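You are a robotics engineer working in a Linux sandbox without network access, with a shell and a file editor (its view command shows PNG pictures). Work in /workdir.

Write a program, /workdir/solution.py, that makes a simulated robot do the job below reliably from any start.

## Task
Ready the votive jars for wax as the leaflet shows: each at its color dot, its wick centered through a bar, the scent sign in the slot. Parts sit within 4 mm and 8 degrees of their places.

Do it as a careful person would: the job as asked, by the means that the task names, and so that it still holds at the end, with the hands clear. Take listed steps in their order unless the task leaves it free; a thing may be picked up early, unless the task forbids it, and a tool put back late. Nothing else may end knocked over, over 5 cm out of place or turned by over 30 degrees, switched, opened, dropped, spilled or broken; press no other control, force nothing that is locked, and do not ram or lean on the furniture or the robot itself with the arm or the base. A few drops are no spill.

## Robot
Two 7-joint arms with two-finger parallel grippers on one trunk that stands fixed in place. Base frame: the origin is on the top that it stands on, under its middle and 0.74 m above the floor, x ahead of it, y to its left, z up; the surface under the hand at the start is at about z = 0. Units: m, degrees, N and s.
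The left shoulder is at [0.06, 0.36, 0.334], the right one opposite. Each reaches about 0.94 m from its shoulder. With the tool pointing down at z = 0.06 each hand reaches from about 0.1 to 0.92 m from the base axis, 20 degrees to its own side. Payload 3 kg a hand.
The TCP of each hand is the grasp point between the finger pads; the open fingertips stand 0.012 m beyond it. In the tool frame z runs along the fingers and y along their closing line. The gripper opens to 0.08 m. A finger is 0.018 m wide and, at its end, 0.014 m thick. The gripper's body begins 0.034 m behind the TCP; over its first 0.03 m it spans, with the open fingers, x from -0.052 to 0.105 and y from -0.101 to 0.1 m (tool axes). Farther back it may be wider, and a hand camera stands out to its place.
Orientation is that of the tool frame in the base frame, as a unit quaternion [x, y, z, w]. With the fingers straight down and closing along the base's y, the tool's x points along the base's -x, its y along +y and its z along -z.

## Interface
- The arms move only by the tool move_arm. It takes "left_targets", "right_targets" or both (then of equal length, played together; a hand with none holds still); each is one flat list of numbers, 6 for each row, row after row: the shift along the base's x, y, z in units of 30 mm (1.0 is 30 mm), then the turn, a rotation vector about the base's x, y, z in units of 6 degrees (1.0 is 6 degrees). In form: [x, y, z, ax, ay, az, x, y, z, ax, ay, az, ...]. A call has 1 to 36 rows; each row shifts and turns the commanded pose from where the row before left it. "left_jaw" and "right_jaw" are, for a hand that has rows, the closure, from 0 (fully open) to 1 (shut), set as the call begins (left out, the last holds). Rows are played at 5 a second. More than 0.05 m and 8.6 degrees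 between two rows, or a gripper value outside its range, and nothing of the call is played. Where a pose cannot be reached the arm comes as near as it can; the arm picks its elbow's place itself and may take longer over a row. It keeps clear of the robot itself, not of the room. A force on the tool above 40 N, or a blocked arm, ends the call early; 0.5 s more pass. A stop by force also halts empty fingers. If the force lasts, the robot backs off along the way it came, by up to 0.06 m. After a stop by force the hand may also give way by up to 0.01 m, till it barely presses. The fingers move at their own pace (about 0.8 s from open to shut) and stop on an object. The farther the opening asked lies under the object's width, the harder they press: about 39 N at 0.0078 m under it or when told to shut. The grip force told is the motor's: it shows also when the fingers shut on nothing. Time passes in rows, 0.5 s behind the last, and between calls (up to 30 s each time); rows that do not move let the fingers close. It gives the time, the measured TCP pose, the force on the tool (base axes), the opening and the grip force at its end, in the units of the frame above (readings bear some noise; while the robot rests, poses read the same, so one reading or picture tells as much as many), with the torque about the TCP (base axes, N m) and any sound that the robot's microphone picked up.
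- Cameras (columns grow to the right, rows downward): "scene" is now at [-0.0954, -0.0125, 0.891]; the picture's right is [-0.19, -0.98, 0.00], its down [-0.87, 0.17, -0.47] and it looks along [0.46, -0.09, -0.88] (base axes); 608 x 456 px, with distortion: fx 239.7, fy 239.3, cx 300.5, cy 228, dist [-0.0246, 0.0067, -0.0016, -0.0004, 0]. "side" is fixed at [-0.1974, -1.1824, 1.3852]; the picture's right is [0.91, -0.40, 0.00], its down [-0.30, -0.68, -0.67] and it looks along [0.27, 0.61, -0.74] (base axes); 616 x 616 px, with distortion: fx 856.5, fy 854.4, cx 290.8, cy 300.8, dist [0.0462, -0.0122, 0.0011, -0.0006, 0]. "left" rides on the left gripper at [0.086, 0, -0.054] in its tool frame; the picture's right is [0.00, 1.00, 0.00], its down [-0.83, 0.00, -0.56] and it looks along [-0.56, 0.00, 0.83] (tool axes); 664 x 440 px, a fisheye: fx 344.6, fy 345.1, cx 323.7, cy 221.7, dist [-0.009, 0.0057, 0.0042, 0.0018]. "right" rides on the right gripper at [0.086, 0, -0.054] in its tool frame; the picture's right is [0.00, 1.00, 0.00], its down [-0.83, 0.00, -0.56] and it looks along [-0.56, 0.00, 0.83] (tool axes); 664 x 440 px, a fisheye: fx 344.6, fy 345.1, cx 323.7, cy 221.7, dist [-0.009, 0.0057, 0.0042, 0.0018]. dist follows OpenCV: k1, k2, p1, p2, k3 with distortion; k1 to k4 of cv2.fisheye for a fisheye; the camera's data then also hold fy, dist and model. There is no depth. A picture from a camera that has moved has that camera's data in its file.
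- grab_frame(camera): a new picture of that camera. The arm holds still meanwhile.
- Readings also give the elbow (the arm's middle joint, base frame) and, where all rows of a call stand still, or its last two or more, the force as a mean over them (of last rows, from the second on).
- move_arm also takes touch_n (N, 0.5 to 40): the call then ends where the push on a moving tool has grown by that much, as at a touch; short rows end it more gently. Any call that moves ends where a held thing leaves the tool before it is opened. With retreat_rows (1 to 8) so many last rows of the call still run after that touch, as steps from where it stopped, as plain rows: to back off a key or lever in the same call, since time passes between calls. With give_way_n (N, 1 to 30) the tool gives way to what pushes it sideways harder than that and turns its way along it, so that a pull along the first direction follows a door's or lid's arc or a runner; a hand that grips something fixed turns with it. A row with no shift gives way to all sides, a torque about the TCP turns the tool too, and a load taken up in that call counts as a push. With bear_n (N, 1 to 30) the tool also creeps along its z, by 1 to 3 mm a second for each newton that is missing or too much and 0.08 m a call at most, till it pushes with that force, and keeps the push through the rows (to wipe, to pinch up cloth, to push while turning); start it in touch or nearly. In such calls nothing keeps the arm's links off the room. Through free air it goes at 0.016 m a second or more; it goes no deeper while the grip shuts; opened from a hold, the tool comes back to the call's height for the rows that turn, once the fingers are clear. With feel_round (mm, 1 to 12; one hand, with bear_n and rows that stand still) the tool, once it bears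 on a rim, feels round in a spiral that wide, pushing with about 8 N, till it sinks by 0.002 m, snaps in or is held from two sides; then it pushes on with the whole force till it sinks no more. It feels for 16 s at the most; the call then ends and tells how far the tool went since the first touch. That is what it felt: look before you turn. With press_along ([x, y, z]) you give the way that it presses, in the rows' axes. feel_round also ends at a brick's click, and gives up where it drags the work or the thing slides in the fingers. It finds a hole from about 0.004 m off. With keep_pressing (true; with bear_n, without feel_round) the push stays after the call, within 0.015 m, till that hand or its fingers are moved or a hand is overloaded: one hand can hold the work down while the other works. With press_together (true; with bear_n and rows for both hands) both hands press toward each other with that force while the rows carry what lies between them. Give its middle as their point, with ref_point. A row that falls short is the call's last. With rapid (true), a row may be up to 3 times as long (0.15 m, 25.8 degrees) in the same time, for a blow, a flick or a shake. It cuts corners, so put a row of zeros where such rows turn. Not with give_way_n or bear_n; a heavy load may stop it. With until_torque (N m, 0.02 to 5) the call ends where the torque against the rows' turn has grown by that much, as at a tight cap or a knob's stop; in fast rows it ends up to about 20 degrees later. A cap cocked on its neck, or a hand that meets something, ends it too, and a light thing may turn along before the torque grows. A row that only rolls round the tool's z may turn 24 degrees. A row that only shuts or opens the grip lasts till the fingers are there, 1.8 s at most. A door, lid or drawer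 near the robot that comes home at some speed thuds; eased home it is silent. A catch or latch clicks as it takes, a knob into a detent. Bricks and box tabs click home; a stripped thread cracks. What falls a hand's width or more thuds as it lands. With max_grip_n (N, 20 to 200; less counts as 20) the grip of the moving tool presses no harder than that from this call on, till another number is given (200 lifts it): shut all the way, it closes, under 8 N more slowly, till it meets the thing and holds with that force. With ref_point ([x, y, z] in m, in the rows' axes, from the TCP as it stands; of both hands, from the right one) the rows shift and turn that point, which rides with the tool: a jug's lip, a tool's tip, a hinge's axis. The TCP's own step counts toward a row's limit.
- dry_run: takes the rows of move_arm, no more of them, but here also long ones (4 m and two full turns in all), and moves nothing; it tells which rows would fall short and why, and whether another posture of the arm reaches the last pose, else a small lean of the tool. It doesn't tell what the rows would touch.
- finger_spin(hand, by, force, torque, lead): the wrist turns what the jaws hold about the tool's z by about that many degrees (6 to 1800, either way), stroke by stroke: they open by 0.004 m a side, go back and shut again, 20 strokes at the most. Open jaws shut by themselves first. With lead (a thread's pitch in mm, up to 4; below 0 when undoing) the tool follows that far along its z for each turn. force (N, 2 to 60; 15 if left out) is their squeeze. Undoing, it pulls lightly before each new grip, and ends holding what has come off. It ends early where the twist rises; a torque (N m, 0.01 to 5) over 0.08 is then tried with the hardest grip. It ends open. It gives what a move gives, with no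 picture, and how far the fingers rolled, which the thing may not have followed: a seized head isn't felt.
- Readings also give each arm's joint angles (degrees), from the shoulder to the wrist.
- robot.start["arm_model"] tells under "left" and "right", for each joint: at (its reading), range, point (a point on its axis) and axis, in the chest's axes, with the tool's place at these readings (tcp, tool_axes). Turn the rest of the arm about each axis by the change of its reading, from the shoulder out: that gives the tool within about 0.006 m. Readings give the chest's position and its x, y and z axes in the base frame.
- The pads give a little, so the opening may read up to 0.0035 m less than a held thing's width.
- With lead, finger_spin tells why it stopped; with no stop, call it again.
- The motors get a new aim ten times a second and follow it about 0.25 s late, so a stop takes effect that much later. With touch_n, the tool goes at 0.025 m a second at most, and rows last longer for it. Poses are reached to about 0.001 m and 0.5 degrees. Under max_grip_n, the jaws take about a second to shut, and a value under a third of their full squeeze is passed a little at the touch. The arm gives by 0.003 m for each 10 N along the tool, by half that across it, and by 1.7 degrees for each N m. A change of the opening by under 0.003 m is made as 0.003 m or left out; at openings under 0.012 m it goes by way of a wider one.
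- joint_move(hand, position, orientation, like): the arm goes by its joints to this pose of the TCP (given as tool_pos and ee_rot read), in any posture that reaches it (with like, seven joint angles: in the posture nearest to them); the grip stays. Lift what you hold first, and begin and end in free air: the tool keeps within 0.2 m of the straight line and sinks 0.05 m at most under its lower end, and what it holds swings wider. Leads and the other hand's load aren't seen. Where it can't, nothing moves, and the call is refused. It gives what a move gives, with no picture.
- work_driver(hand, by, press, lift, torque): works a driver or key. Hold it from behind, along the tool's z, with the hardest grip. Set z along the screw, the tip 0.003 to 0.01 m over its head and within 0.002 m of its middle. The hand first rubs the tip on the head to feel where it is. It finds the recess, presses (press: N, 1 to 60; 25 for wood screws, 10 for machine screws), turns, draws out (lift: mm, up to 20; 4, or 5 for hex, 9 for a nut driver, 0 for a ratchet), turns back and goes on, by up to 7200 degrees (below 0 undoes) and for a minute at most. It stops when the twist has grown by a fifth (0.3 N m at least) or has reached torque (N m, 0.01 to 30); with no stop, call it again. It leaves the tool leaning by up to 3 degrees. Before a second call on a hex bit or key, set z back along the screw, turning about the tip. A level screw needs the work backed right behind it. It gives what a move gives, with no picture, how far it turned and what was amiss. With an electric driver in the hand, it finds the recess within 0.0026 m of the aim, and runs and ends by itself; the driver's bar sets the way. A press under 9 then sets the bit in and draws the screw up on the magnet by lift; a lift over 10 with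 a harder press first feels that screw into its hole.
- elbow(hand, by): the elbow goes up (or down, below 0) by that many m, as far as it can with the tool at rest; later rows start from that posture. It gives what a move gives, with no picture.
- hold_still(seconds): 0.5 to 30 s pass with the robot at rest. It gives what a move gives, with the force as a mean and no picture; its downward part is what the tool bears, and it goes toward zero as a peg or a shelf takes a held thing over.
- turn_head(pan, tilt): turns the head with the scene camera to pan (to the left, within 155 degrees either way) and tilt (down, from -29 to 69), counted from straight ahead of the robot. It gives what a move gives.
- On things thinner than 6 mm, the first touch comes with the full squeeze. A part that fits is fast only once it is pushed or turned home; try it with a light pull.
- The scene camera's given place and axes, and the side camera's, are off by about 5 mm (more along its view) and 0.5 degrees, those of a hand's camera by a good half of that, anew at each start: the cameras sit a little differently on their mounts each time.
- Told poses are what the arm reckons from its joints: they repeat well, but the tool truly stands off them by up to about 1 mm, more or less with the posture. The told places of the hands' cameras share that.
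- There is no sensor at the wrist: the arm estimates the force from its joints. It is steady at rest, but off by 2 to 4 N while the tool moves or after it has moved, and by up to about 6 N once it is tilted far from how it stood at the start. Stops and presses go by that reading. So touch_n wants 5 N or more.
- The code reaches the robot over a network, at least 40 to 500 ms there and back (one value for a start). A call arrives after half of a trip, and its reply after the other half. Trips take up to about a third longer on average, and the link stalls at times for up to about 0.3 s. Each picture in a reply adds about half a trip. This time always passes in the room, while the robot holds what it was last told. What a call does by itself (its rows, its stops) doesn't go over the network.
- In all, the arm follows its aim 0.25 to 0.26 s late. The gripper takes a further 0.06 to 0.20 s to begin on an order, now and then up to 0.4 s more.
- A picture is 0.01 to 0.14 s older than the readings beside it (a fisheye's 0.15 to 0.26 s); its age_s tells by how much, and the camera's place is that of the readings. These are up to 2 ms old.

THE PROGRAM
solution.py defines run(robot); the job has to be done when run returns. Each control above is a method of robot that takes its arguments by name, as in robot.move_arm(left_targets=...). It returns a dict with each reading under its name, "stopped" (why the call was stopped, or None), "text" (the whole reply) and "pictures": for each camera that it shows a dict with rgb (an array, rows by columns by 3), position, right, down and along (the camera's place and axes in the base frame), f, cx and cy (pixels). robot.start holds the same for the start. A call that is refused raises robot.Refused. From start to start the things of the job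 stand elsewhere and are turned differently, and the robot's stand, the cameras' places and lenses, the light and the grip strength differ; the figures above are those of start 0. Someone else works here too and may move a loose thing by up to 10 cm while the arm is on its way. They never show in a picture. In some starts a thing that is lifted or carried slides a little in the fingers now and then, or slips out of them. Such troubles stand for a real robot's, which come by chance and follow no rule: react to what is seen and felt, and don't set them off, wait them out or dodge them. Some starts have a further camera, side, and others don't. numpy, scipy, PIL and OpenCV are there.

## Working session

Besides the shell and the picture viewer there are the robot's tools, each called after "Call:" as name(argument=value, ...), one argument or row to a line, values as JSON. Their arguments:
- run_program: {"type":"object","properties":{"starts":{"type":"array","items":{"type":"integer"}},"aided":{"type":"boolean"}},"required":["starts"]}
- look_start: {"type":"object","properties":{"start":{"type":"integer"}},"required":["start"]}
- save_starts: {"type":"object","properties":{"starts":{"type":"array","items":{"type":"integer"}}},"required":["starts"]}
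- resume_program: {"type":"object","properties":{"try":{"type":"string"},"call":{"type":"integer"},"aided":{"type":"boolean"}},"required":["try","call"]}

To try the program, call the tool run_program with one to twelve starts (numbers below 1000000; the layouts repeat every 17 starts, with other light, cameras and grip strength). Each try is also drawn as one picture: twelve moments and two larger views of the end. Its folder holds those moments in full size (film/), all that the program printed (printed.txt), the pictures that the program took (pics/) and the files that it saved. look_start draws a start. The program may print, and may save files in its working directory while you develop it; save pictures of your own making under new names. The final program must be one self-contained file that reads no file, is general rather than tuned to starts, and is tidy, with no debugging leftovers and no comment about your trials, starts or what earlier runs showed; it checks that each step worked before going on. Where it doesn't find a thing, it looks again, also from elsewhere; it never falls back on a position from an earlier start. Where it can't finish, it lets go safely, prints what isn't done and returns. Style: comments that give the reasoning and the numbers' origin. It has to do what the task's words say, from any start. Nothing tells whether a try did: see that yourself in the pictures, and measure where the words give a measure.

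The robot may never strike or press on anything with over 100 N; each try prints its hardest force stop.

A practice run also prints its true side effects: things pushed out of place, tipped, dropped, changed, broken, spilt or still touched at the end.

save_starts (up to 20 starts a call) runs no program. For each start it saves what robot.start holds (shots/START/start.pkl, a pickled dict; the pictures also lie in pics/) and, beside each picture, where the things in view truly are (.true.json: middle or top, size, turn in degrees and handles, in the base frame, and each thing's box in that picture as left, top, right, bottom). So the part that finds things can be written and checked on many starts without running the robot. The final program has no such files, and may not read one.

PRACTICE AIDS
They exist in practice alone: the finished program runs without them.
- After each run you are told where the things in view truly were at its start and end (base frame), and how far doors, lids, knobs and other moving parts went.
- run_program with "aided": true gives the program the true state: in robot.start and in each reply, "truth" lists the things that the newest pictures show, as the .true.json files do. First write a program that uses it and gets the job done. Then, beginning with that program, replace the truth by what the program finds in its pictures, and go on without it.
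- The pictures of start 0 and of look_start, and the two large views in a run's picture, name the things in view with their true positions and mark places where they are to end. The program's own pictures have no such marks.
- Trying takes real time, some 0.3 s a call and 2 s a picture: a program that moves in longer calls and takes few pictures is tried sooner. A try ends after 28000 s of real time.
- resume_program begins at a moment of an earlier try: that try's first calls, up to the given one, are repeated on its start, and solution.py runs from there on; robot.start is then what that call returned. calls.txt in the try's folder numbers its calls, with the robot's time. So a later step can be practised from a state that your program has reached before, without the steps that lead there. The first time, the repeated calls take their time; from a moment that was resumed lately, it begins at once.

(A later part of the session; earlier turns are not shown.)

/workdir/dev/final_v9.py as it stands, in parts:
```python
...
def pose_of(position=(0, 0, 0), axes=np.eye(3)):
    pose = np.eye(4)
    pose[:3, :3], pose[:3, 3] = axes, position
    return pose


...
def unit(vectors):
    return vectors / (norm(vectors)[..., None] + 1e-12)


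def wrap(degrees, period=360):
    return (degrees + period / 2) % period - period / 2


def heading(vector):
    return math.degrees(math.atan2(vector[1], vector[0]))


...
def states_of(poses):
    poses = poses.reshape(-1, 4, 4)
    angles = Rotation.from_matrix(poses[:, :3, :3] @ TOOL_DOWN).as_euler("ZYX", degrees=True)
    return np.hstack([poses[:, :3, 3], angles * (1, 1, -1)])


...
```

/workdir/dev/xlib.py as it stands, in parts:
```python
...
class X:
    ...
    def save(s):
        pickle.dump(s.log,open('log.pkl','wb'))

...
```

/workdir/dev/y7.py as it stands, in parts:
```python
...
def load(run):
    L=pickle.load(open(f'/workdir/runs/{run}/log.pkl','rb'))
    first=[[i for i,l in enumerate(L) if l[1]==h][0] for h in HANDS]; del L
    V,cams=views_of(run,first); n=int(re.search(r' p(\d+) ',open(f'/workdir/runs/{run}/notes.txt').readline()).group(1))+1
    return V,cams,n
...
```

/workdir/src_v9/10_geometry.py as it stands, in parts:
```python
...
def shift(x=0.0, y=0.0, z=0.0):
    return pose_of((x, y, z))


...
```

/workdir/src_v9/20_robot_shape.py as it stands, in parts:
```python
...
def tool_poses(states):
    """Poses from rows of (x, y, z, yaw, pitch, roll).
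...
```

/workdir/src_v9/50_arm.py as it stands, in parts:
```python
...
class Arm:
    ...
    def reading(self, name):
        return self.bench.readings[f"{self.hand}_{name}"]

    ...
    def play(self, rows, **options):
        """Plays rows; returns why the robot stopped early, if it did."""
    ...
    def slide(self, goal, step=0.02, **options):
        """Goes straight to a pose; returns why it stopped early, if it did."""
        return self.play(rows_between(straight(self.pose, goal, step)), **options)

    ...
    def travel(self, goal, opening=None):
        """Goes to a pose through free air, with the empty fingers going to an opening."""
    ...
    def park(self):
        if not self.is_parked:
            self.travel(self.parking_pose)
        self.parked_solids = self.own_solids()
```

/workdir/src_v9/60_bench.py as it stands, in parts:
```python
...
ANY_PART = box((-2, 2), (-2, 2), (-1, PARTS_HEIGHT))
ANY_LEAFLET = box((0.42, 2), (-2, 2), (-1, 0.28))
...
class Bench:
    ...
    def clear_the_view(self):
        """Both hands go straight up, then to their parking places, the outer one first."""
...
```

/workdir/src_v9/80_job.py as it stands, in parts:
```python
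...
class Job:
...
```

View /workdir/v/m.png

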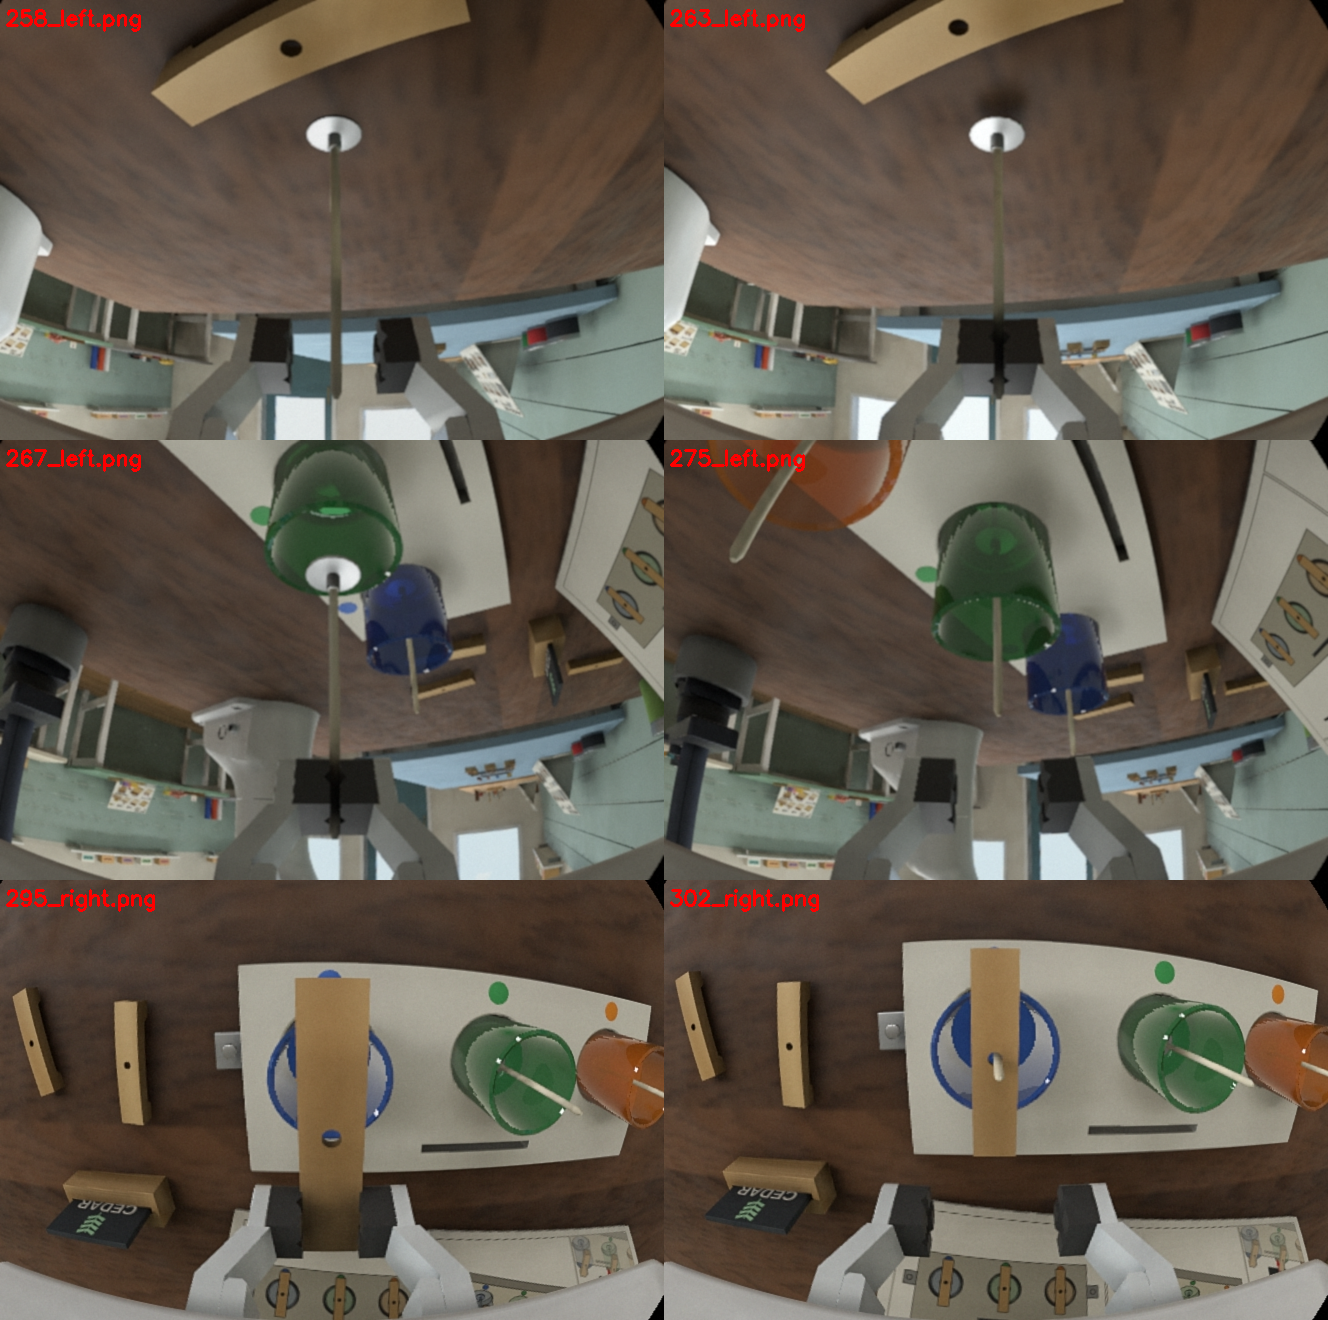

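```bash
cd /workdir; tail -25 runs/036_start106/calls.txt | tr '\n' ';'; echo; sed -n 272,292p runs/036_start106/calls.txt | tr '\n' ';'; cat > solution.py <<'E'
import numpy as np
def run(robot):
    s=robot.start
    for k,v in s.items():
        if k not in ('pictures','arm_model','text','truth'): print(k,v)
    r=robot.hold_still(seconds=0.5)
    for k,v in r.items():
        if k.startswith('left') : print(k,v)
    for cam in ('scene','side','left'):
        try: robot.grab_frame(camera=cam)
        except Exception as e: print(cam,e)
E
```

```text
526 842.5 s dry_run;527 845.8 s move_arm;528 846.1 s dry_run;529 850.6 s move_arm;530 859.8 s dry_run;531 860.8 s move_arm;532 869.6 s dry_run;533 870.7 s move_arm;534 881.1 s dry_run;535 882.3 s move_arm;536 892.5 s dry_run;537 893.7 s move_arm;538 903.7 s dry_run;539 904.8 s move_arm;540 915.2 s dry_run;541 916.4 s move_arm;542 925.4 s dry_run;543 926.5 s move_arm;544 935.6 s dry_run;545 936.7 s move_arm;546 946.4 s dry_run;547 947.3 s move_arm;548 948.6 s move_arm;549 949.0 s dry_run;550 953.5 s move_arm;
272 479.2 s hold_still;273 479.5 s grab_frame;274 482.4 s move_arm;275 483.7 s hold_still;276 483.9 s grab_frame;277 486.7 s move_arm;278 487.8 s move_arm;279 489.1 s hold_still;280 489.3 s grab_frame;281 490.2 s dry_run;282 494.3 s move_arm;283 495.8 s hold_still;284 496.0 s grab_frame;285 497.5 s move_arm;286 498.7 s move_arm;287 503.9 s move_arm;288 505.5 s move_arm;289 507.4 s move_arm;290 508.7 s hold_still;291 508.9 s grab_frame;292 509.7 s dry_run;
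```

Call:
resume_program(
  try="036_start106",
  call=529,
  aided=true,
)

```text
start 106: the program ran to its end; ended at 852 s after 4 calls; force stops 2, the hardest at 96 N; side effects: none; picture: runs/037_start106/film.png
truly, at the start (base frame, m): amber votive jar middle [0.233, 0.163, 0.031], turned -153.0 degrees; tabbed wick middle [0.229, -0.251, 0.045], turned -54.0 degrees; wick bar middle [0.354, -0.253, 0.007], turned -5.0 degrees; green votive jar middle [0.441, 0.281, 0.031], turned -145.0 degrees; tabbed wick middle [0.171, -0.226, 0.045], turned -71.0 degrees; wick bar middle [0.332, -0.348, 0.007], turned 12.0 degrees; blue votive jar middle [0.257, 0.293, 0.031], turned -28.0 degrees; tabbed wick middle [0.331, -0.397, 0.045], turned -124.0 degrees; wick bar middle [0.547, -0.39, 0.007], turned 177.0 degrees; scent sign middle [0.463, -0.292, 0.038], turned -88.0 degrees; leaflet middle [0.595, 0.003, 0.133], turned -98.0 degrees; sign block middle [0.463, -0.292, 0.013], turned -88.0 degrees; scent oil tin middle [0.699, -0.52, 0.055], turned 0.0 degrees
truly, at the end (base frame, m): amber votive jar middle [0.349, 0.08, 0.041], turned -159.0 degrees; tabbed wick middle [0.35, 0.08, 0.063], turned -49.0 degrees; wick bar middle [0.35, 0.08, 0.075], turned 0.0 degrees; green votive jar middle [0.348, -0.02, 0.041], turned -140.0 degrees; tabbed wick middle [0.35, -0.119, 0.063], turned -81.0 degrees; wick bar middle [0.16, -0.139, 0.007], turned -45.0 degrees; blue votive jar middle [0.349, -0.12, 0.041], turned 1.0 degrees; tabbed wick middle [0.358, -0.009, 0.061], turned -121.0 degrees; wick bar middle [0.35, -0.12, 0.075], turned -180.0 degrees; scent sign middle [0.407, -0.019, 0.04], turned -90.0 degrees; soy wax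 box middle [0.689, 0.48, 0.07], turned -84.0 degrees
stopped stopped in row 16 (left hand): the force on the tool passed its limit at 96 N (the readings are from after the stop); the commanded pose is now the measured one
clock 850.6
left_tool_pos [0.3718, 0.67, 0.0726]
left_ee_rot [0.228, 0.951, -0.046, 0.202]
left_wrist_force [0.3, 0.8, 0.0]
left_ft_torque [-0.02, 0.05, 0.11]
left_opening 0.025
left_grasp_force 0.1
left_joint angles [-143.5, 80.9, 72.7, 143.4, -85.3, 51.6, -33.5]
left_elbow [-0.147, 0.611, 0.3601]
right_tool_pos [0.3604, -0.36, 0.5203]
right_ee_rot [-0.003, 0.966, 0.001, -0.258]
right_wrist_force [-0.7, -1.5, -2.6]
right_ft_torque [0.15, -0.26, -0.28]
right_opening 0.0
right_grasp_force 26.7
right_joint angles [25.9, -26.4, -19.5, 113.6, -3.9, 121.0, 9.1]
right_elbow [0.008, -0.4159, 0.6519]
left joints allow a turn about the tool's z of [170.0, -150.0]
chest position [0.0, -0.0002, 0.3341]
chest axes [[1.0, 0.0001, 0.0], [-0.0001, 1.0, 0.0], [0.0, 0.0, 1.0]]
head pan, tilt [-1.6, 62.8]
stops so far 2, the hardest at 96 N
stopped in row 16 (left hand) the force on the tool passed its limit at 96 N (the readings are from after the stop); the commanded pose is now the measured one
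left_tool_pos [0.3718, 0.6699, 0.0727]
left_ee_rot [0.228, 0.951, -0.046, 0.202]
left_wrist_force [0.0, 0.1, -0.2]
left_mean force [0.07, 0.25, -0.15]
left_ft_torque [0.06, 0.01, 0.17]
left_opening 0.025
left_grasp_force 0.1
left_joint angles [-143.5, 80.9, 72.7, 143.4, -85.1, 51.6, -33.6]
left_elbow [-0.147, 0.611, 0.3601]
```

```bash
cd /workdir; ls runs/037_start106/pics | tail; python3 -c "
from PIL import Image
import glob
fs=sorted(glob.glob('runs/037_start106/pics/*.png'))[-3:]
ims=[Image.open(f) for f in fs]
m=Image.new('RGB',(1300,1060))
for i,p in zip(ims,[(0,0),(0,460),(670,0)]): m.paste(i,p)
m.save('v/m.png'); print(fs)
"; ls runs/*/log.pkl | tail -30 | tr '\n' ' '; cat > dev/k1.py <<'E'
import pickle,glob,numpy as np,sys
sys.path.insert(0,'/workdir/dev')
import final_v9 as S
np.set_printoptions(suppress=True,linewidth=200,precision=1)
for f in sorted(glob.glob('/workdir/runs/03[2-5]*/log.pkl')):
    L=pickle.load(open(f,'rb')); out=[]
    for h,sy in (('left',0.36),('right',-0.36)):
        rows=[]
        for tag,cam,pic,r in L:
            sh=np.array([0.06,sy,0.334]); el=np.array(r[h+'_elbow'])-sh
            R=S.Rotation.from_quat(r[h+'_ee_rot']).as_matrix(); w=np.array(r[h+'_tool_pos'])-0.207*R[:,2]-sh
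            o=S.unit(w*(1,1,0)); lat=np.cross(o,el)[2]
            j=r[h+'_joint angles']
            rows.append((lat*1000,S.wrap(-j[0]-S.heading(w)),j[2],el[1]*np.sign(sy)*1000))
        rows=np.array(rows)
        out.append(f"{h} lat {rows[:,0].min():.0f}..{rows[:,0].max():.0f} j1-az {rows[:,1].min():.0f}..{rows[:,1].max():.0f} out {rows[:,3].max():.0f}")
    print(f.split('/')[-2],' | '.join(out))
E
python3 dev/k1.py
```

```text
577_scene.json
577_scene.png
578_side.json
578_side.png
579_left.json
579_left.png
['runs/037_start106/pics/577_scene.png', 'runs/037_start106/pics/578_side.png', 'runs/037_start106/pics/579_left.png']
runs/028_start52/log.pkl runs/028_start55/log.pkl runs/028_start56/log.pkl runs/028_start57/log.pkl runs/031_start57/log.pkl runs/031_start58/log.pkl runs/031_start59/log.pkl runs/031_start60/log.pkl runs/031_start61/log.pkl runs/031_start62/log.pkl runs/031_start63/log.pkl runs/031_start64/log.pkl runs/032_start60/log.pkl runs/032_start64/log.pkl runs/032_start65/log.pkl runs/032_start66/log.pkl runs/032_start67/log.pkl runs/032_start68/log.pkl runs/034_start68/log.pkl runs/034_start69/log.pkl runs/034_start70/log.pkl runs/034_start71/log.pkl runs/034_start72/log.pkl runs/034_start85/log.pkl runs/035_start68/log.pkl runs/035_start73/log.pkl runs/035_start74/log.pkl runs/035_start75/log.pkl runs/035_start76/log.pkl runs/035_start77/log.pkl 032_start60 left lat -21..137 j1-az -23..128 out 125 | right lat -282..34 j1-az -97..114 out 288
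032_start64 left lat -139..163 j1-az -18..157 out 125 | right lat -52..17 j1-az -106..23 out 29
032_start65 left lat -28..277 j1-az -14..94 out 224 | right lat -197..64 j1-az -115..106 out 197
032_start66 left lat -147..125 j1-az -6..68 out 7 | right lat -58..32 j1-az -98..25 out 2
032_start67 left lat -8..241 j1-az -28..128 out 129 | right lat -280..61 j1-az -99..109 out 264
032_start68 left lat 2..134 j1-az -30..76 out 64 | right lat -18..63 j1-az -81..32 out 2
034_start68 left lat -148..176 j1-az -29..126 out 133 | right lat -62..268 j1-az -158..43 out 90
034_start69 left lat 3..100 j1-az -27..40 out 56 | right lat -164..191 j1-az -104..130 out 227
034_start70 left lat 1..172 j1-az -25..128 out 129 | right lat -320..71 j1-az -110..157 out 323
034_start71 left lat -19..170 j1-az -12..58 out 26 | right lat -103..53 j1-az -111..34 out 70
034_start72 left lat -219..117 j1-az -22..151 out 35 | right lat -81..42 j1-az -117..27 out 55
034_start85 left lat 1..184 j1-az -26..128 out 149 | right lat -98..148 j1-az -112..56 out 110
035_start68 left lat 2..174 j1-az -30..129 out 131 | right lat -80..208 j1-az -109..155 out 66
035_start73 left lat -18..224 j1-az -16..66 out 46 | right lat -84..39 j1-az -99..25 out 40
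035_start74 left lat -52..178 j1-az -29..68 out 46 | right lat -85..100 j1-az -146..17 out 85
035_start75 left lat -190..175 j1-az -15..72 out 9 | right lat -121..52 j1-az -115..21 out 11
035_start76 left lat -40..113 j1-az -18..64 out 37 | right lat -273..116 j1-az -114..104 out 276
035_start77 left lat -15..105 j1-az -20..71 out 43 | right lat -212..45 j1-az -89..55 out 126
```

View /workdir/v/m.png

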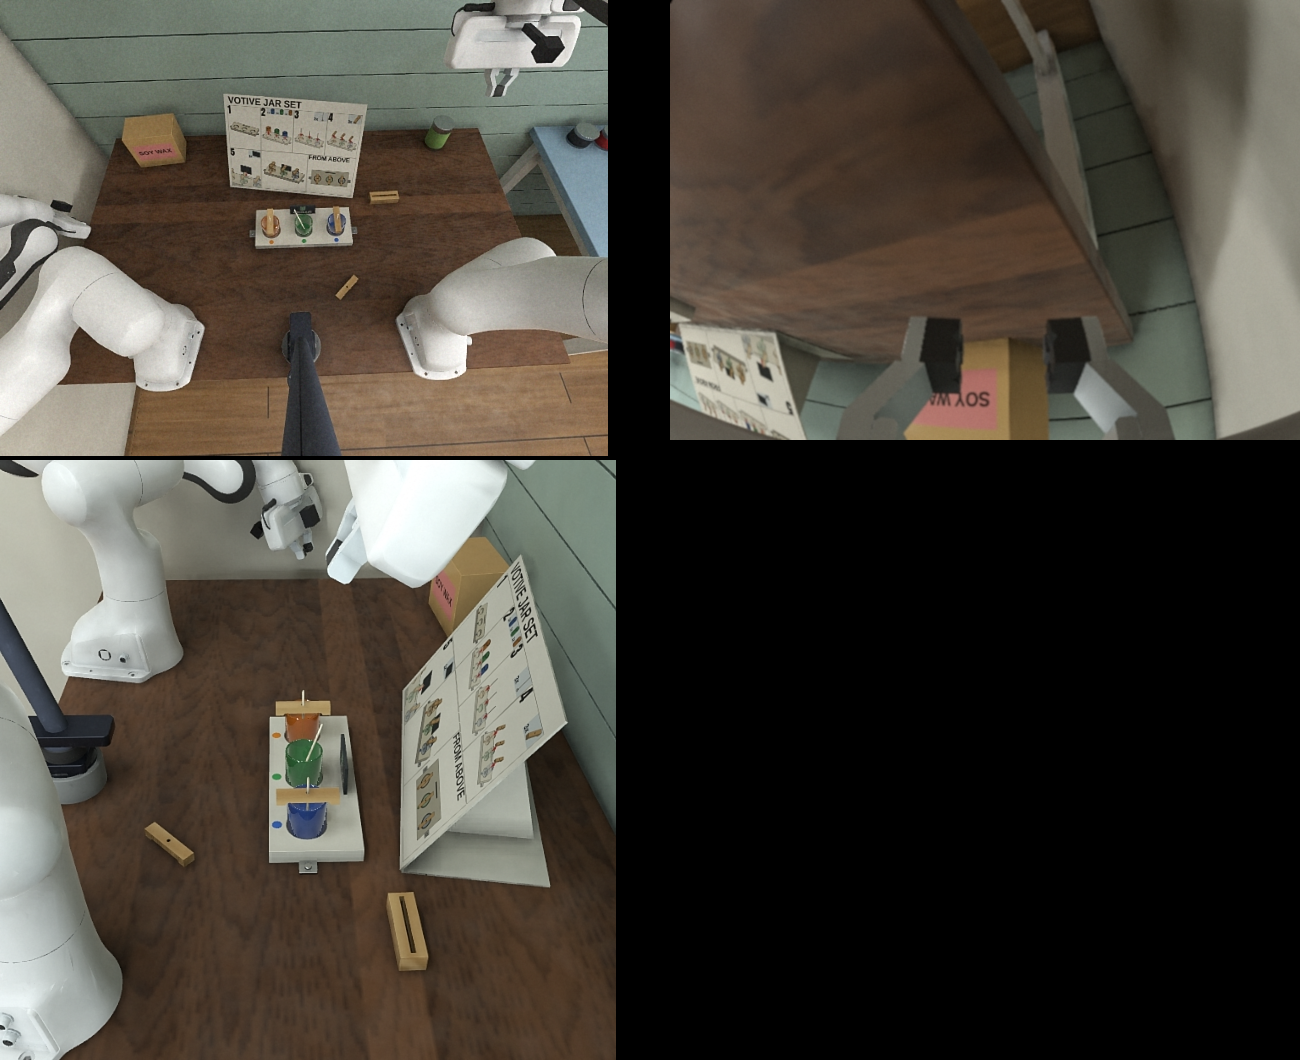

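```bash
cd /workdir; cat > dev/k2.py <<'E'
import pickle,glob,numpy as np,sys
sys.path.insert(0,'/workdir/dev')
import final_v9 as S
np.set_printoptions(suppress=True,linewidth=200,precision=0)
L=pickle.load(open(f'/workdir/runs/{sys.argv[1]}/log.pkl','rb')); h=sys.argv[2]; sy=0.36 if h=='left' else -0.36
last=None
for i,(tag,cam,pic,r) in enumerate(L):
    sh=np.array([0.06,sy,0.334]); el=np.array(r[h+'_elbow'])-sh
    R=S.Rotation.from_quat(r[h+'_ee_rot']).as_matrix(); w=np.array(r[h+'_tool_pos'])-0.207*R[:,2]-sh
    o=S.unit(w*(1,1,0)); lat=np.cross(o,el)[2]
    j=np.array(r[h+'_joint angles'])
    if last is not None and abs(j-last).max()<8: continue
    last=j
    st=S.states_of(S.pose_of(r[h+'_tool_pos'],R))[0]
    print(i,tag[:5],st*[1000,1000,1000,1,1,1],'az%.0f'%S.heading(w),j,'lat%.0f'%(lat*1000))
E
python3 dev/k2.py 034_start70 right; python3 dev/k2.py 035_start76 right; python3 -c "
import pickle; s=pickle.load(open('/workdir/shots/0/start.pkl','rb')); print(s['arm_model']['right'])"
```

```text
0  [381.  -0. 347.   0.  34.   0.] az40 [  6.   5.  35. 111.  19.  92.  37.] lat-13
1  [ 438. -467.  411.   -0.  -16.   -0.] az-18 [-17. -39.  -1. 148.   5.  57. -20.] lat-6
2  [ 430. -415.  365.   -0.   14.    0.] az-7 [-16. -23.   7. 136.   1.  81.  -9.] lat18
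3  [ 357. -361.  342.   -0.   42.    0.] az-0 [-13. -17.  12. 134.   2. 104.  -3.] lat20
4  [ 401. -140.  201.  -20.   30.   -0.] az23 [ -1.  -0.  26. 139.  23.  66.  30.] lat3
5  [ 319. -150.  205.   39.    0.   -0.] az39 [ 14. -28.  28. 165.  20.  42. -14.] lat71
6  [343. -69. 201.  99.  30.  -0.] az56 [ 15.  -1.  39. 139. -22.  65. -32.] lat1
7  [ 331. -115.  208.  159.   20.    0.] az53 [ 27. -24.  22. 165. -20.  31. -95.] lat52
8  [ 360. -361.  520.    0.   30.   -0.] az-0 [-18. -26.  14. 114.   3. 121.  -7.] lat39
25 plan [236. 276.  99.   0.  15.   1.] az70 [ 39.  47.  38.  96. -16.  51.  80.] lat-97
26 refit [224. 276.  51.   0.  15.  -0.] az71 [ 16.  99.  86.  91. -84.  82. 106.] lat-210
28 load [ 349. -220.   82.    0.   15.   -0.] az22 [-77.  77.  82. 154. -77.  79.  73.] lat-320
30 plan [ 348. -516.  129.  -30.   15.   -0.] az-29 [-128.   76.   91.  153.  -71.   87.   52.] lat-316
31 refit [ 337. -509.   81.  -30.   15.    1.] az-28 [-128.   76.   83.  154.  -78.   83.   53.] lat-318
33 load [ 349. -220.  164.  -15.   15.   -0.] az20 [-85.  70.  96. 156. -60.  76.  82.] lat-305
35 plan [ 360. -361.  519.   -0.   30.   -0.] az-0 [-87.  64. 131. 111. -20. 132.  58.] lat-256
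45 plan [ 435. -477.   60.   62.   30.    0.] az-3 [-92.  82.  81. 143. -99. 108. -12.] lat-313
48 load [ 380. -221.  131.   -0.   30.    0.] az18 [-71.  80.  87. 140. -58.  92.  68.] lat-310
50 plan [ 426. -410.   66.   -8.   15.    0.] az-8 [-98.  78.  80. 144. -79.  84.  51.] lat-313
53 load [377. -21. 133.   0.  15.  -0.] az43 [-39.  78.  86. 131. -68.  79.  88.] lat-294
56 plan [ 430. -371.   66.  -32.   15.    0.] az-5 [-96.  77.  78. 145. -76.  76.  76.] lat-312
59 load [ 388. -120.  131.   -0.   14.   -0.] az32 [-57.  75.  87. 141. -68.  79.  80.] lat-305
61 plan [ 514. -351.  120.   84.   15.   -0.] az8 [-78.  74.  87. 137. -88.  90. -26.] lat-298
64 load [417. -88.  96.  90.  15.  -0.] az42 [-40.  76.  84. 133. -83.  91.   1.] lat-295
66 refit [414. -42. 178.  85.  40.  -0.] az51 [-16.  65.  83. 111. -64. 115.   6.] lat-232
67 refit [ 464. -176.  176.  135.  -20.    0.] az16 [-70.  82.  92. 136. -64.  78. -71.] lat-306
68 refit [ 392. -145.  195.   60.   -0.   -0.] az33 [-69.  61. 101. 150. -66.  70.  19.] lat-280
0  [381.  -1. 346.   0.  34.   0.] az39 [ 21.   4.  18. 111.  20.  93.  36.] lat-7
1  [ 438. -468.  411.   -0.  -16.    0.] az-18 [ -2. -40. -13. 148.  -6.  56. -10.] lat-59
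2  [ 431. -415.  366.    0.   14.   -0.] az-8 [  1. -23.  -8. 135.  -4.  82.  -4.] lat-18
3  [ 358. -361.  342.    0.   42.   -0.] az-0 [  4. -16.  -4. 134.  -0. 104.   1.] lat-5
4  [399.  78. 200.  -3.  30.   0.] az44 [ 28.  22.  19. 109.  16.  71.  41.] lat-28
5  [322.  48. 205.  57.  -0.  -0.] az57 [ 32.   0.  25. 139.   0.  40.   0.] lat0
6  [320. 131. 200. 118.  30.  -0.] az70 [ 44.  24.  28. 107. -33.  77. -31.] lat-51
7  [322.  84. 207. 177.  20.   0.] az67 [ 30.   3.  32. 138. -36.  36. -86.] lat-18
8  [ 359. -360.  519.    0.   30.   -0.] az0 [ -6. -25.   5. 114.   1. 121.  -2.] lat14
21 plan [196. 205.  98.  15.  15.  -0.] az72 [ 37.  36.  39. 114. -13.  46.  66.] lat-97
24 load [349. 179.  81.  15.  15.  -0.] az58 [ 29.  42.  34. 104. -15.  52.  53.] lat-89
26 plan [287. 376.  95. 120. -30.   0.] az67 [ 29.  69.  54.  84. -42.  32. -36.] lat-139
27 refit [274. 398.  49. 120. -30.   0.] az68 [ 35.  76.  51.  76. -42.  32. -38.] lat-121
29 load [350. -20.  80. 135. -30.  -0.] az36 [-39.  57.  67. 142. -48.  33. -68.] lat-254
31 plan [178. -24. 130.  30.  15.  -0.] az65 [-54.   6. 120. 156.   6.  40.  32.] lat-30
32 refit [166. -31.  80.  30.  15.  -0.] az67 [-51. -10. 124. 156.  34.  35.  12.] lat57
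34 load [350. 180. 164.  30.  16.  -0.] az59 [-80. -41. 132.  98.  38.  73.   7.] lat115
36 plan [ 360. -360.  520.    0.   30.    0.] az0 [-105.   47.  132.  112.  -15.  126.   39.] lat-202
57 plan [ 435. -385.   70.   22.   15.    0.] az-0 [-86.  57.  77. 144. -72.  70.  25.] lat-269
58 refit [ 424. -391.   22.   22.   15.    0.] az-1 [-84.  59.  68. 144. -79.  66.  28.] lat-273
60 load [353.  80. 135.  -0.  15.  -0.] az52 [-17.  55.  74. 122. -48.  60.  85.] lat-224
62 plan [ 360. -359.  521.    0.   30.   -0.] az0 [-88.  62. 130. 111. -20. 132.  56.] lat-252
{'at': [13.0, -46.81, -37.56, 165.26, -31.24, 59.04, 2.57], 'range': [[-164.0, 164.0], [-99.0, 99.0], [-164.0, 164.0], [6.0, 174.0], [-164.0, 164.0], [-33.0, 179.0], [-209.0, 119.0]], 'point': [[0.06, -0.36, 0.0], [0.06, -0.36, 0.0], [-0.1645, -0.4118, 0.2163], [-0.1095, -0.4507, 0.264], [0.2575, -0.4771, 0.1267], [0.2575, -0.4771, 0.1267], [0.3454, -0.4731, 0.0197]], 'axis': [[0.0, 0.0, 1.0], [-0.2249, 0.9744, 0.0], [-0.7104, -0.1639, 0.6845], [0.2283, 0.8663, 0.4444], [0.8564, 0.0385, -0.515], [-0.045, 0.999, -0.0002], [-0.0006, -0.0002, -1.0]], 'slides': [False, False, False, False, False, False, False], 'tcp': [0.3453, -0.4731, -0.0803], 'tool_axes': [[-1.0, -0.0002, 0.0006], [-0.0002, 1.0, -0.0002], [-0.0006, -0.0002, -1.0]]}
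```

```bash
cd /workdir; cat > dev/e11.py <<'E'
def note(*a): pass
def run(robot):
    np.set_printoptions(suppress=True,linewidth=200,precision=3)
    job=Job(robot); b=job.bench; b.unseen=[ANY_PART,ANY_LEAFLET]; b.clear_the_view()
    arm=b.arms[1]; h=arm.hand
    def show(tag):
        r=b.readings
        arm.pose=pose_of(arm.reading('tool_pos'),Rotation.from_quat(arm.reading('ee_rot')).as_matrix())
        print(tag,r['clock'],arm.reading('tool_pos'),arm.reading('joint angles'),arm.reading('elbow'),r.get('stopped'))
    show('park')
    r=robot.dry_run(right_targets=[1,0,0,0,0,0]); print(r)
    b.readings=robot.elbow(hand=h,by=0.3); show('up'); print(b.readings['text'][:300])
    b.readings=robot.elbow(hand=h,by=-0.1); show('down'); print(b.readings['text'][:300])
    b.readings=robot.elbow(hand=h,by=0.3); show('up')
    b.readings=robot.elbow(hand=h,by=-0.1); show('down')
    P=arm.parking_pose
    b.readings=robot.joint_move(hand=h,position=P[:3,3].tolist(),orientation=Rotation.from_matrix(P[:3,:3]).as_quat().tolist(),like=[0,-25,0,114,0,121,0]); show('jm'); print(b.readings['text'][:400])
    b.unseen=[ANY_PART]
    G=tool_poses((0.236,0.276,0.2,0,15,0))[0]
    arm.travel(G); show('far')
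    for k in range(4):
        arm.slide(shift(z=-0.02)@arm.pose); show('lower')
    b.readings=robot.elbow(hand=h,by=0.3); show('up')
    arm.slide(shift(z=0.08)@arm.pose); show('rise')
    b.readings=robot.elbow(hand=h,by=0.3); show('up')
    b.readings=robot.elbow(hand=h,by=-0.1); show('down')
    arm.travel(tool_poses((0.35,0,0.2,0,15,0))[0]); show('mid')
    b.readings=robot.elbow(hand=h,by=0.3); show('up')
    arm.travel(tool_poses((0.35,-0.4,0.2,0,15,0))[0]); show('near')
    b.readings=robot.elbow(hand=h,by=0.3); show('up')
    for k in range(3):
        arm.play(np.zeros((10,6))); show('rest')
    arm.park(); show('park')
E
cat src/*.py dev/e11.py > solution.py
```

```text
(no output)
```

Call:
run_program(
  starts=[70],
)

```text
start 70: the program ran to its end; ended at 54 s after 33 calls; force stops 0; side effects: none; picture: runs/038_start70/film.png
truly, at the start (base frame, m): amber votive jar middle [0.186, -0.054, 0.031], turned 157.0 degrees; tabbed wick middle [0.301, -0.397, 0.045], turned -78.0 degrees; wick bar middle [0.387, -0.343, 0.007], turned 148.0 degrees; green votive jar middle [0.314, 0.146, 0.031], turned -28.0 degrees; tabbed wick middle [0.262, -0.275, 0.045], turned -93.0 degrees; wick bar middle [0.384, -0.405, 0.007], turned -8.0 degrees; blue votive jar middle [0.223, 0.276, 0.031], turned 103.0 degrees; tabbed wick middle [0.337, -0.509, 0.045], turned -98.0 degrees; wick bar middle [0.407, -0.526, 0.007], turned 62.0 degrees; scent sign middle [0.509, -0.395, 0.038], turned -96.0 degrees; leaflet middle [0.644, -0.032, 0.133], turned -91.0 degrees; sign block middle [0.509, -0.395, 0.013], turned -96.0 degrees; scent oil tin middle [0.699, -0.62, 0.055], turned 0.0 degrees
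truly, at the end (base frame, m): amber votive jar middle [0.186, -0.054, 0.031], turned 157.0 degrees; tabbed wick middle [0.301, -0.397, 0.045], turned -78.0 degrees; wick bar middle [0.387, -0.343, 0.007], turned 148.0 degrees; green votive jar middle [0.314, 0.146, 0.031], turned -28.0 degrees; tabbed wick middle [0.262, -0.275, 0.045], turned -93.0 degrees; wick bar middle [0.384, -0.405, 0.007], turned -8.0 degrees; blue votive jar middle [0.223, 0.276, 0.031], turned 103.0 degrees; tabbed wick middle [0.337, -0.509, 0.045], turned -98.0 degrees; wick bar middle [0.407, -0.526, 0.007], turned 62.0 degrees; scent sign middle [0.509, -0.395, 0.038], turned -96.0 degrees
 -0.316, 0.653] None
down 15.4 [0.3602, -0.3604, 0.5199] [-85.0, -55.4, 49.5, 111.5, 17.9, 129.2, -48.3] [0.1029, -0.1259, 0.5581] None
jm 18.5 [0.36, -0.36, 0.5201] [-0.5, -24.5, 0.4, 113.7, 0.1, 120.7, -0.3] [0.004, -0.359, 0.6562] None
clock: 18.5
left_tool_pos: [0.3595, 0.3593, 0.5199]
left_ee_rot: [0.0, 0.966, -0.001, -0.26]
left_wrist_force: [0.2, -1.6, -1.1]
left_ft_torque: [0.2, 0.15, 0.17]
left_opening: 0.0799
left_grasp_force: 0.0
left_joint angles: [23.5, -26.0, -17.8, 113.7, -3.3, 121.1, 8.5]
left_elbow: [0.0079, 0.4099, 0.652]
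right_tool_pos: [0.36, -0.36, 0.5201]
right_ee_rot: [-0.001, 0.966, 0.001, -0.258]
right_wris
far 24.6 [0.2368, 0.2758, 0.2012] [39.1, 36.1, 38.3, 95.7, -8.1, 59.7, 77.2] [0.2131, -0.1699, 0.551] None
lower 25.4 [0.2361, 0.275, 0.1802] [39.7, 37.7, 37.5, 96.5, -8.8, 57.5, 77.2] [0.2162, -0.165, 0.544] None
lower 26.1 [0.2367, 0.2755, 0.1606] [39.4, 39.8, 37.7, 96.7, -10.5, 55.7, 77.8] [0.223, -0.1609, 0.535] None
lower 27.7 [0.2358, 0.2762, 0.1403] [40.3, 41.6, 36.7, 96.8, -11.3, 53.8, 77.9] [0.2261, -0.1552, 0.526] None
lower 28.6 [0.2359, 0.2761, 0.1206] [41.0, 43.4, 35.7, 96.8, -12.0, 51.9, 77.9] [0.229, -0.1489, 0.517] None
up 29.9 [0.2361, 0.2759, 0.1207] [55.2, 38.5, 18.8, 97.1, 3.5, 51.2, 68.6] [0.185, -0.1332, 0.533] None
rise 31.3 [0.2358, 0.2759, 0.2007] [54.2, 31.4, 20.0, 95.9, 4.8, 59.3, 69.5] [0.1718, -0.156, 0.5631] None
up 32.1 [0.2357, 0.2759, 0.2003] [54.2, 31.5, 20.1, 95.8, 4.8, 59.3, 69.5] [0.1718, -0.156, 0.5631] None
down 34.1 [0.237, 0.2756, 0.2001] [17.2, 62.3, 74.3, 93.1, -46.7, 72.2, 98.4] [0.314, -0.198, 0.4611] None
mid 36.6 [0.3483, 0.0001, 0.2009] [-38.4, 57.3, 91.1, 132.9, -48.4, 69.6, 84.1] [0.3191, -0.4602, 0.506] None
up 38.5 [0.3485, 0.0006, 0.2003] [-32.4, 10.4, 80.6, 136.4, 1.1, 51.7, 47.8] [0.163, -0.329, 0.642] None
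near 41.8 [0.3508, -0.4, 0.2006] [-126.0, 50.0, 115.0, 159.3, -44.3, 73.7, 29.5] [-0.009, -0.5819, 0.5641] None
up 43.3 [0.3509, -0.3997, 0.2004] [-153.3, 29.1, 143.7, 162.0, -20.8, 59.6, 9.8] [-0.004, -0.4469, 0.6422] None
rest 45.9 [0.3508, -0.3998, 0.2005] [-153.2, 29.2, 143.7, 162.0, -20.9, 59.6, 9.9] [-0.004, -0.4469, 0.6422] None
rest 48.5 [0.3508, -0.3998, 0.2005] [-153.2, 29.2, 143.7, 162.0, -20.9, 59.6, 9.9] [-0.004, -0.4469, 0.6422] None
rest 51.1 [0.3508, -0.3998, 0.2005] [-153.2, 29.2, 143.7, 162.0, -20.9, 59.6, 9.9] [-0.004, -0.4469, 0.6422] None
park 53.6 [0.3601, -0.3608, 0.5195] [-128.7, 33.4, 143.4, 113.4, -8.8, 122.3, 21.0] [0.024, -0.4831, 0.6337] None
```

```bash
cd /workdir; head -c 2500 runs/038_start70/printed.txt
```

```text
park 7.8 [0.3599, -0.3603, 0.5194] [-12.4, -24.9, 9.3, 113.8, 1.8, 120.7, -4.3] [0.0049, -0.3339, 0.655] None
{'stopped': None, 'text': 'every row is in reach', 'every row is in reach': '', 'pictures': {}}
up 8.7 [0.3598, -0.3604, 0.5194] [-12.4, -24.9, 9.3, 113.8, 1.8, 120.7, -4.3] [0.0049, -0.3339, 0.655] None
clock: 8.7
left_tool_pos: [0.3596, 0.3592, 0.5199]
left_ee_rot: [0.0, 0.966, -0.001, -0.26]
left_wrist_force: [-0.6, 0.7, -0.5]
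left_ft_torque: [0.12, -0.18, 0.33]
left_opening: 0.0799
left_grasp_force: 0.1
left_joint angles: [23.6, -26.0, -17.8, 113.6, -3.3, 121.1, 8.5]
left_elbow: [0.0079, 0.4099,
down 11.0 [0.36, -0.3603, 0.5201] [-84.7, -55.2, 49.4, 111.5, 17.8, 129.1, -48.0] [0.102, -0.126, 0.5591] None
clock: 11.0
left_tool_pos: [0.3595, 0.3594, 0.5199]
left_ee_rot: [0.0, 0.966, -0.001, -0.26]
left_wrist_force: [-1.1, -0.5, -0.3]
left_ft_torque: [0.11, -0.18, 0.17]
left_opening: 0.0799
left_grasp_force: 0.0
left_joint angles: [23.5, -26.0, -17.8, 113.7, -3.3, 121.1, 8.5]
left_elbow: [0.0079, 0.409
up 13.2 [0.3601, -0.3602, 0.5198] [-20.8, -25.6, 15.8, 113.6, 3.1, 120.9, -7.3] [0.0069, -0.316, 0.653] None
down 15.4 [0.3602, -0.3604, 0.5199] [-85.0, -55.4, 49.5, 111.5, 17.9, 129.2, -48.3] [0.1029, -0.1259, 0.5581] None
jm 18.5 [0.36, -0.36, 0.5201] [-0.5, -24.5, 0.4, 113.7, 0.1, 120.7, -0.3] [0.004, -0.359, 0.6562] None
clock: 18.5
left_tool_pos: [0.3595, 0.3593, 0.5199]
left_ee_rot: [0.0, 0.966, -0.001, -0.26]
left_wrist_force: [0.2, -1.6, -1.1]
left_ft_torque: [0.2, 0.15, 0.17]
left_opening: 0.0799
left_grasp_force: 0.0
left_joint angles: [23.5, -26.0, -17.8, 113.7, -3.3, 121.1, 8.5]
left_elbow: [0.0079, 0.4099, 0.652]
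right_tool_pos: [0.36, -0.36, 0.5201]
right_ee_rot: [-0.001, 0.966, 0.001, -0.258]
right_wris
far 24.6 [0.2368, 0.2758, 0.2012] [39.1, 36.1, 38.3, 95.7, -8.1, 59.7, 77.2] [0.2131, -0.1699, 0.551] None
lower 25.4 [0.2361, 0.275, 0.1802] [39.7, 37.7, 37.5, 96.5, -8.8, 57.5, 77.2] [0.2162, -0.165, 0.544] None
lower 26.1 [0.2367, 0.2755, 0.1606] [39.4, 39.8, 37.7, 96.7, -10.5, 55.7, 77.8] [0.223, -0.1609, 0.535] None
lower 27.7 [0.2358, 0.2762, 0.1403] [40.3, 41.6, 36.7, 96.8, -11.3, 53.8, 77.9] [0.2261, -0.1552, 0.526] None
lower 28.6 [0.2359, 0.2761, 0.1206] [41.0, 43.4, 35.7, 96.8, -12.0, 51.9, 77.9] [0.229, -0.1489, 0.517] None
up 29.9 [0.2361, 0.2759, 0.1207] [55.2, 38.5, 18.8, 97.1, 3.5, 51.2, 68.6] [0.185, -0.1332, 0.533] None
rise 31.3 [0.2358, 0.2759, 0.2007] [54.2, 31.4, 20.0, 95.9, 4.8, 59.3, 69.5] [0.1718, -0.156, 0.563
```

```bash
cd /workdir; cat > solution.py <<'E'
import numpy as np
def run(robot):
    s=robot.start
    for k,v in s.items():
        if k.startswith('right') or k in('stopped','clock'): print(k,v)
    for cam in ('right','side'):
        r=robot.grab_frame(camera=cam)
        if cam=='right': print(r['pictures'][cam]['position'])
    for t in r['truth']:
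        if abs(t['centre'][1]+0.02)<0.03 and t['centre'][0]<0.4: print({k:v for k,v in t.items() if k in('name','centre','yaw','tilt')})
E
```

```text
(no output)
```

Call:
resume_program(
  try="036_start106",
  call=286,
  aided=true,
)

```text
start 106: the program ran to its end; ended at 499 s after 2 calls; force stops 0; side effects: wick bar is still touched; picture: runs/039_start106/film.png
truly, at the start (base frame, m): amber votive jar middle [0.233, 0.163, 0.031], turned -153.0 degrees; tabbed wick middle [0.229, -0.251, 0.045], turned -54.0 degrees; wick bar middle [0.354, -0.253, 0.007], turned -5.0 degrees; green votive jar middle [0.441, 0.281, 0.031], turned -145.0 degrees; tabbed wick middle [0.171, -0.226, 0.045], turned -71.0 degrees; wick bar middle [0.332, -0.348, 0.007], turned 12.0 degrees; blue votive jar middle [0.257, 0.293, 0.031], turned -28.0 degrees; tabbed wick middle [0.331, -0.397, 0.045], turned -124.0 degrees; wick bar middle [0.547, -0.39, 0.007], turned 177.0 degrees; scent sign middle [0.463, -0.292, 0.038], turned -88.0 degrees; leaflet middle [0.595, 0.003, 0.133], turned -98.0 degrees; sign block middle [0.463, -0.292, 0.013], turned -88.0 degrees; scent oil tin middle [0.699, -0.52, 0.055], turned 0.0 degrees
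truly, at the end (base frame, m): amber votive jar middle [0.349, 0.08, 0.041], turned -159.0 degrees; tabbed wick middle [0.35, 0.08, 0.063], turned -49.0 degrees; wick bar middle [0.354, -0.253, 0.007], turned -5.0 degrees; green votive jar middle [0.35, -0.02, 0.041], turned -146.0 degrees; tabbed wick middle [0.35, -0.119, 0.063], turned -81.0 degrees; wick bar middle [0.349, -0.02, 0.115], turned 0.0 degrees; blue votive jar middle [0.349, -0.12, 0.041], turned 1.0 degrees; tabbed wick middle [0.35, -0.019, 0.063], turned -142.0 degrees; wick bar middle [0.35, -0.12, 0.075], turned -180.0 degrees; scent sign middle [0.463, -0.292, 0.038], turned -88.0 degrees; leaflet middle [0.595, 0.003, 0.133], turned -98.0 degrees; sign block middle [0.463, -0.292, 0.013], turned -88.0 degrees
stopped None
clock 498.7
right_tool_pos [0.3549, -0.02, 0.1271]
right_ee_rot [-0.002, 0.966, 0.001, -0.259]
right_wrist_force [-1.9, -1.5, -2.8]
right_ft_torque [0.23, -0.22, -0.24]
right_opening 0.0175
right_grasp_force 34.2
right_joint angles [29.4, 15.6, 13.0, 130.9, 19.4, 58.2, 28.6]
right_elbow [0.192, -0.2639, 0.6169]
right joints allow a turn about the tool's z of [90.0, -290.0]
[ 0.3079 -0.0205  0.2185]
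{'name': 'green votive jar', 'centre': [0.35, -0.02, 0.041], 'yaw': -146.0, 'tilt': 0}
{'name': 'wick bar', 'centre': [0.349, -0.02, 0.115], 'yaw': 0.0, 'tilt': 0}
{'name': 'tabbed wick', 'centre': [0.35, -0.019, 0.063], 'yaw': -142.0, 'tilt': 0}
```

Call:
resume_program(
  try="036_start106",
  call=287,
  aided=true,
)

```text
start 106: the program ran to its end; ended at 504 s after 2 calls; force stops 1, the hardest at 40 N; side effects: wick bar is still touched; picture: runs/040_start106/film.png
truly, at the start (base frame, m): amber votive jar middle [0.233, 0.163, 0.031], turned -153.0 degrees; tabbed wick middle [0.229, -0.251, 0.045], turned -54.0 degrees; wick bar middle [0.354, -0.253, 0.007], turned -5.0 degrees; green votive jar middle [0.441, 0.281, 0.031], turned -145.0 degrees; tabbed wick middle [0.171, -0.226, 0.045], turned -71.0 degrees; wick bar middle [0.332, -0.348, 0.007], turned 12.0 degrees; blue votive jar middle [0.257, 0.293, 0.031], turned -28.0 degrees; tabbed wick middle [0.331, -0.397, 0.045], turned -124.0 degrees; wick bar middle [0.547, -0.39, 0.007], turned 177.0 degrees; scent sign middle [0.463, -0.292, 0.038], turned -88.0 degrees; leaflet middle [0.595, 0.003, 0.133], turned -98.0 degrees; sign block middle [0.463, -0.292, 0.013], turned -88.0 degrees; scent oil tin middle [0.699, -0.52, 0.055], turned 0.0 degrees
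truly, at the end (base frame, m): amber votive jar middle [0.349, 0.08, 0.041], turned -159.0 degrees; tabbed wick middle [0.35, 0.08, 0.063], turned -49.0 degrees; wick bar middle [0.354, -0.253, 0.007], turned -5.0 degrees; green votive jar middle [0.348, -0.02, 0.041], turned -140.0 degrees; tabbed wick middle [0.35, -0.119, 0.063], turned -81.0 degrees; wick bar middle [0.349, -0.02, 0.082], turned 1.0 degrees; blue votive jar middle [0.349, -0.12, 0.041], turned 1.0 degrees; tabbed wick middle [0.347, -0.021, 0.065], turned -123.0 degrees; wick bar middle [0.35, -0.12, 0.075], turned -180.0 degrees; scent sign middle [0.463, -0.292, 0.038], turned -88.0 degrees; leaflet middle [0.595, 0.003, 0.133], turned -98.0 degrees; sign block middle [0.463, -0.292, 0.013], turned -88.0 degrees
stopped stopped in row 21 (right hand): the force on the tool passed its limit at 40 N (the readings are from after the stop); the commanded pose is now the measured one
clock 503.9
right_tool_pos [0.3554, -0.0194, 0.0875]
right_ee_rot [-0.001, 0.966, -0.003, -0.259]
right_wrist_force [-1.0, 0.0, -2.3]
right_ft_torque [-0.02, -0.19, -0.07]
right_opening 0.0175
right_grasp_force 34.2
right_joint angles [29.9, 21.1, 12.8, 130.3, 18.7, 53.6, 28.3]
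right_elbow [0.214, -0.2499, 0.5999]
right joints allow a turn about the tool's z of [100.0, -290.0]
[ 0.3082 -0.0191  0.1789]
{'name': 'green votive jar', 'centre': [0.348, -0.02, 0.041], 'yaw': -140.0, 'tilt': 0}
{'name': 'wick bar', 'centre': [0.349, -0.02, 0.082], 'yaw': 1.0, 'tilt': 14}
{'name': 'tabbed wick', 'centre': [0.347, -0.021, 0.065], 'yaw': -123.0, 'tilt': 11}
```

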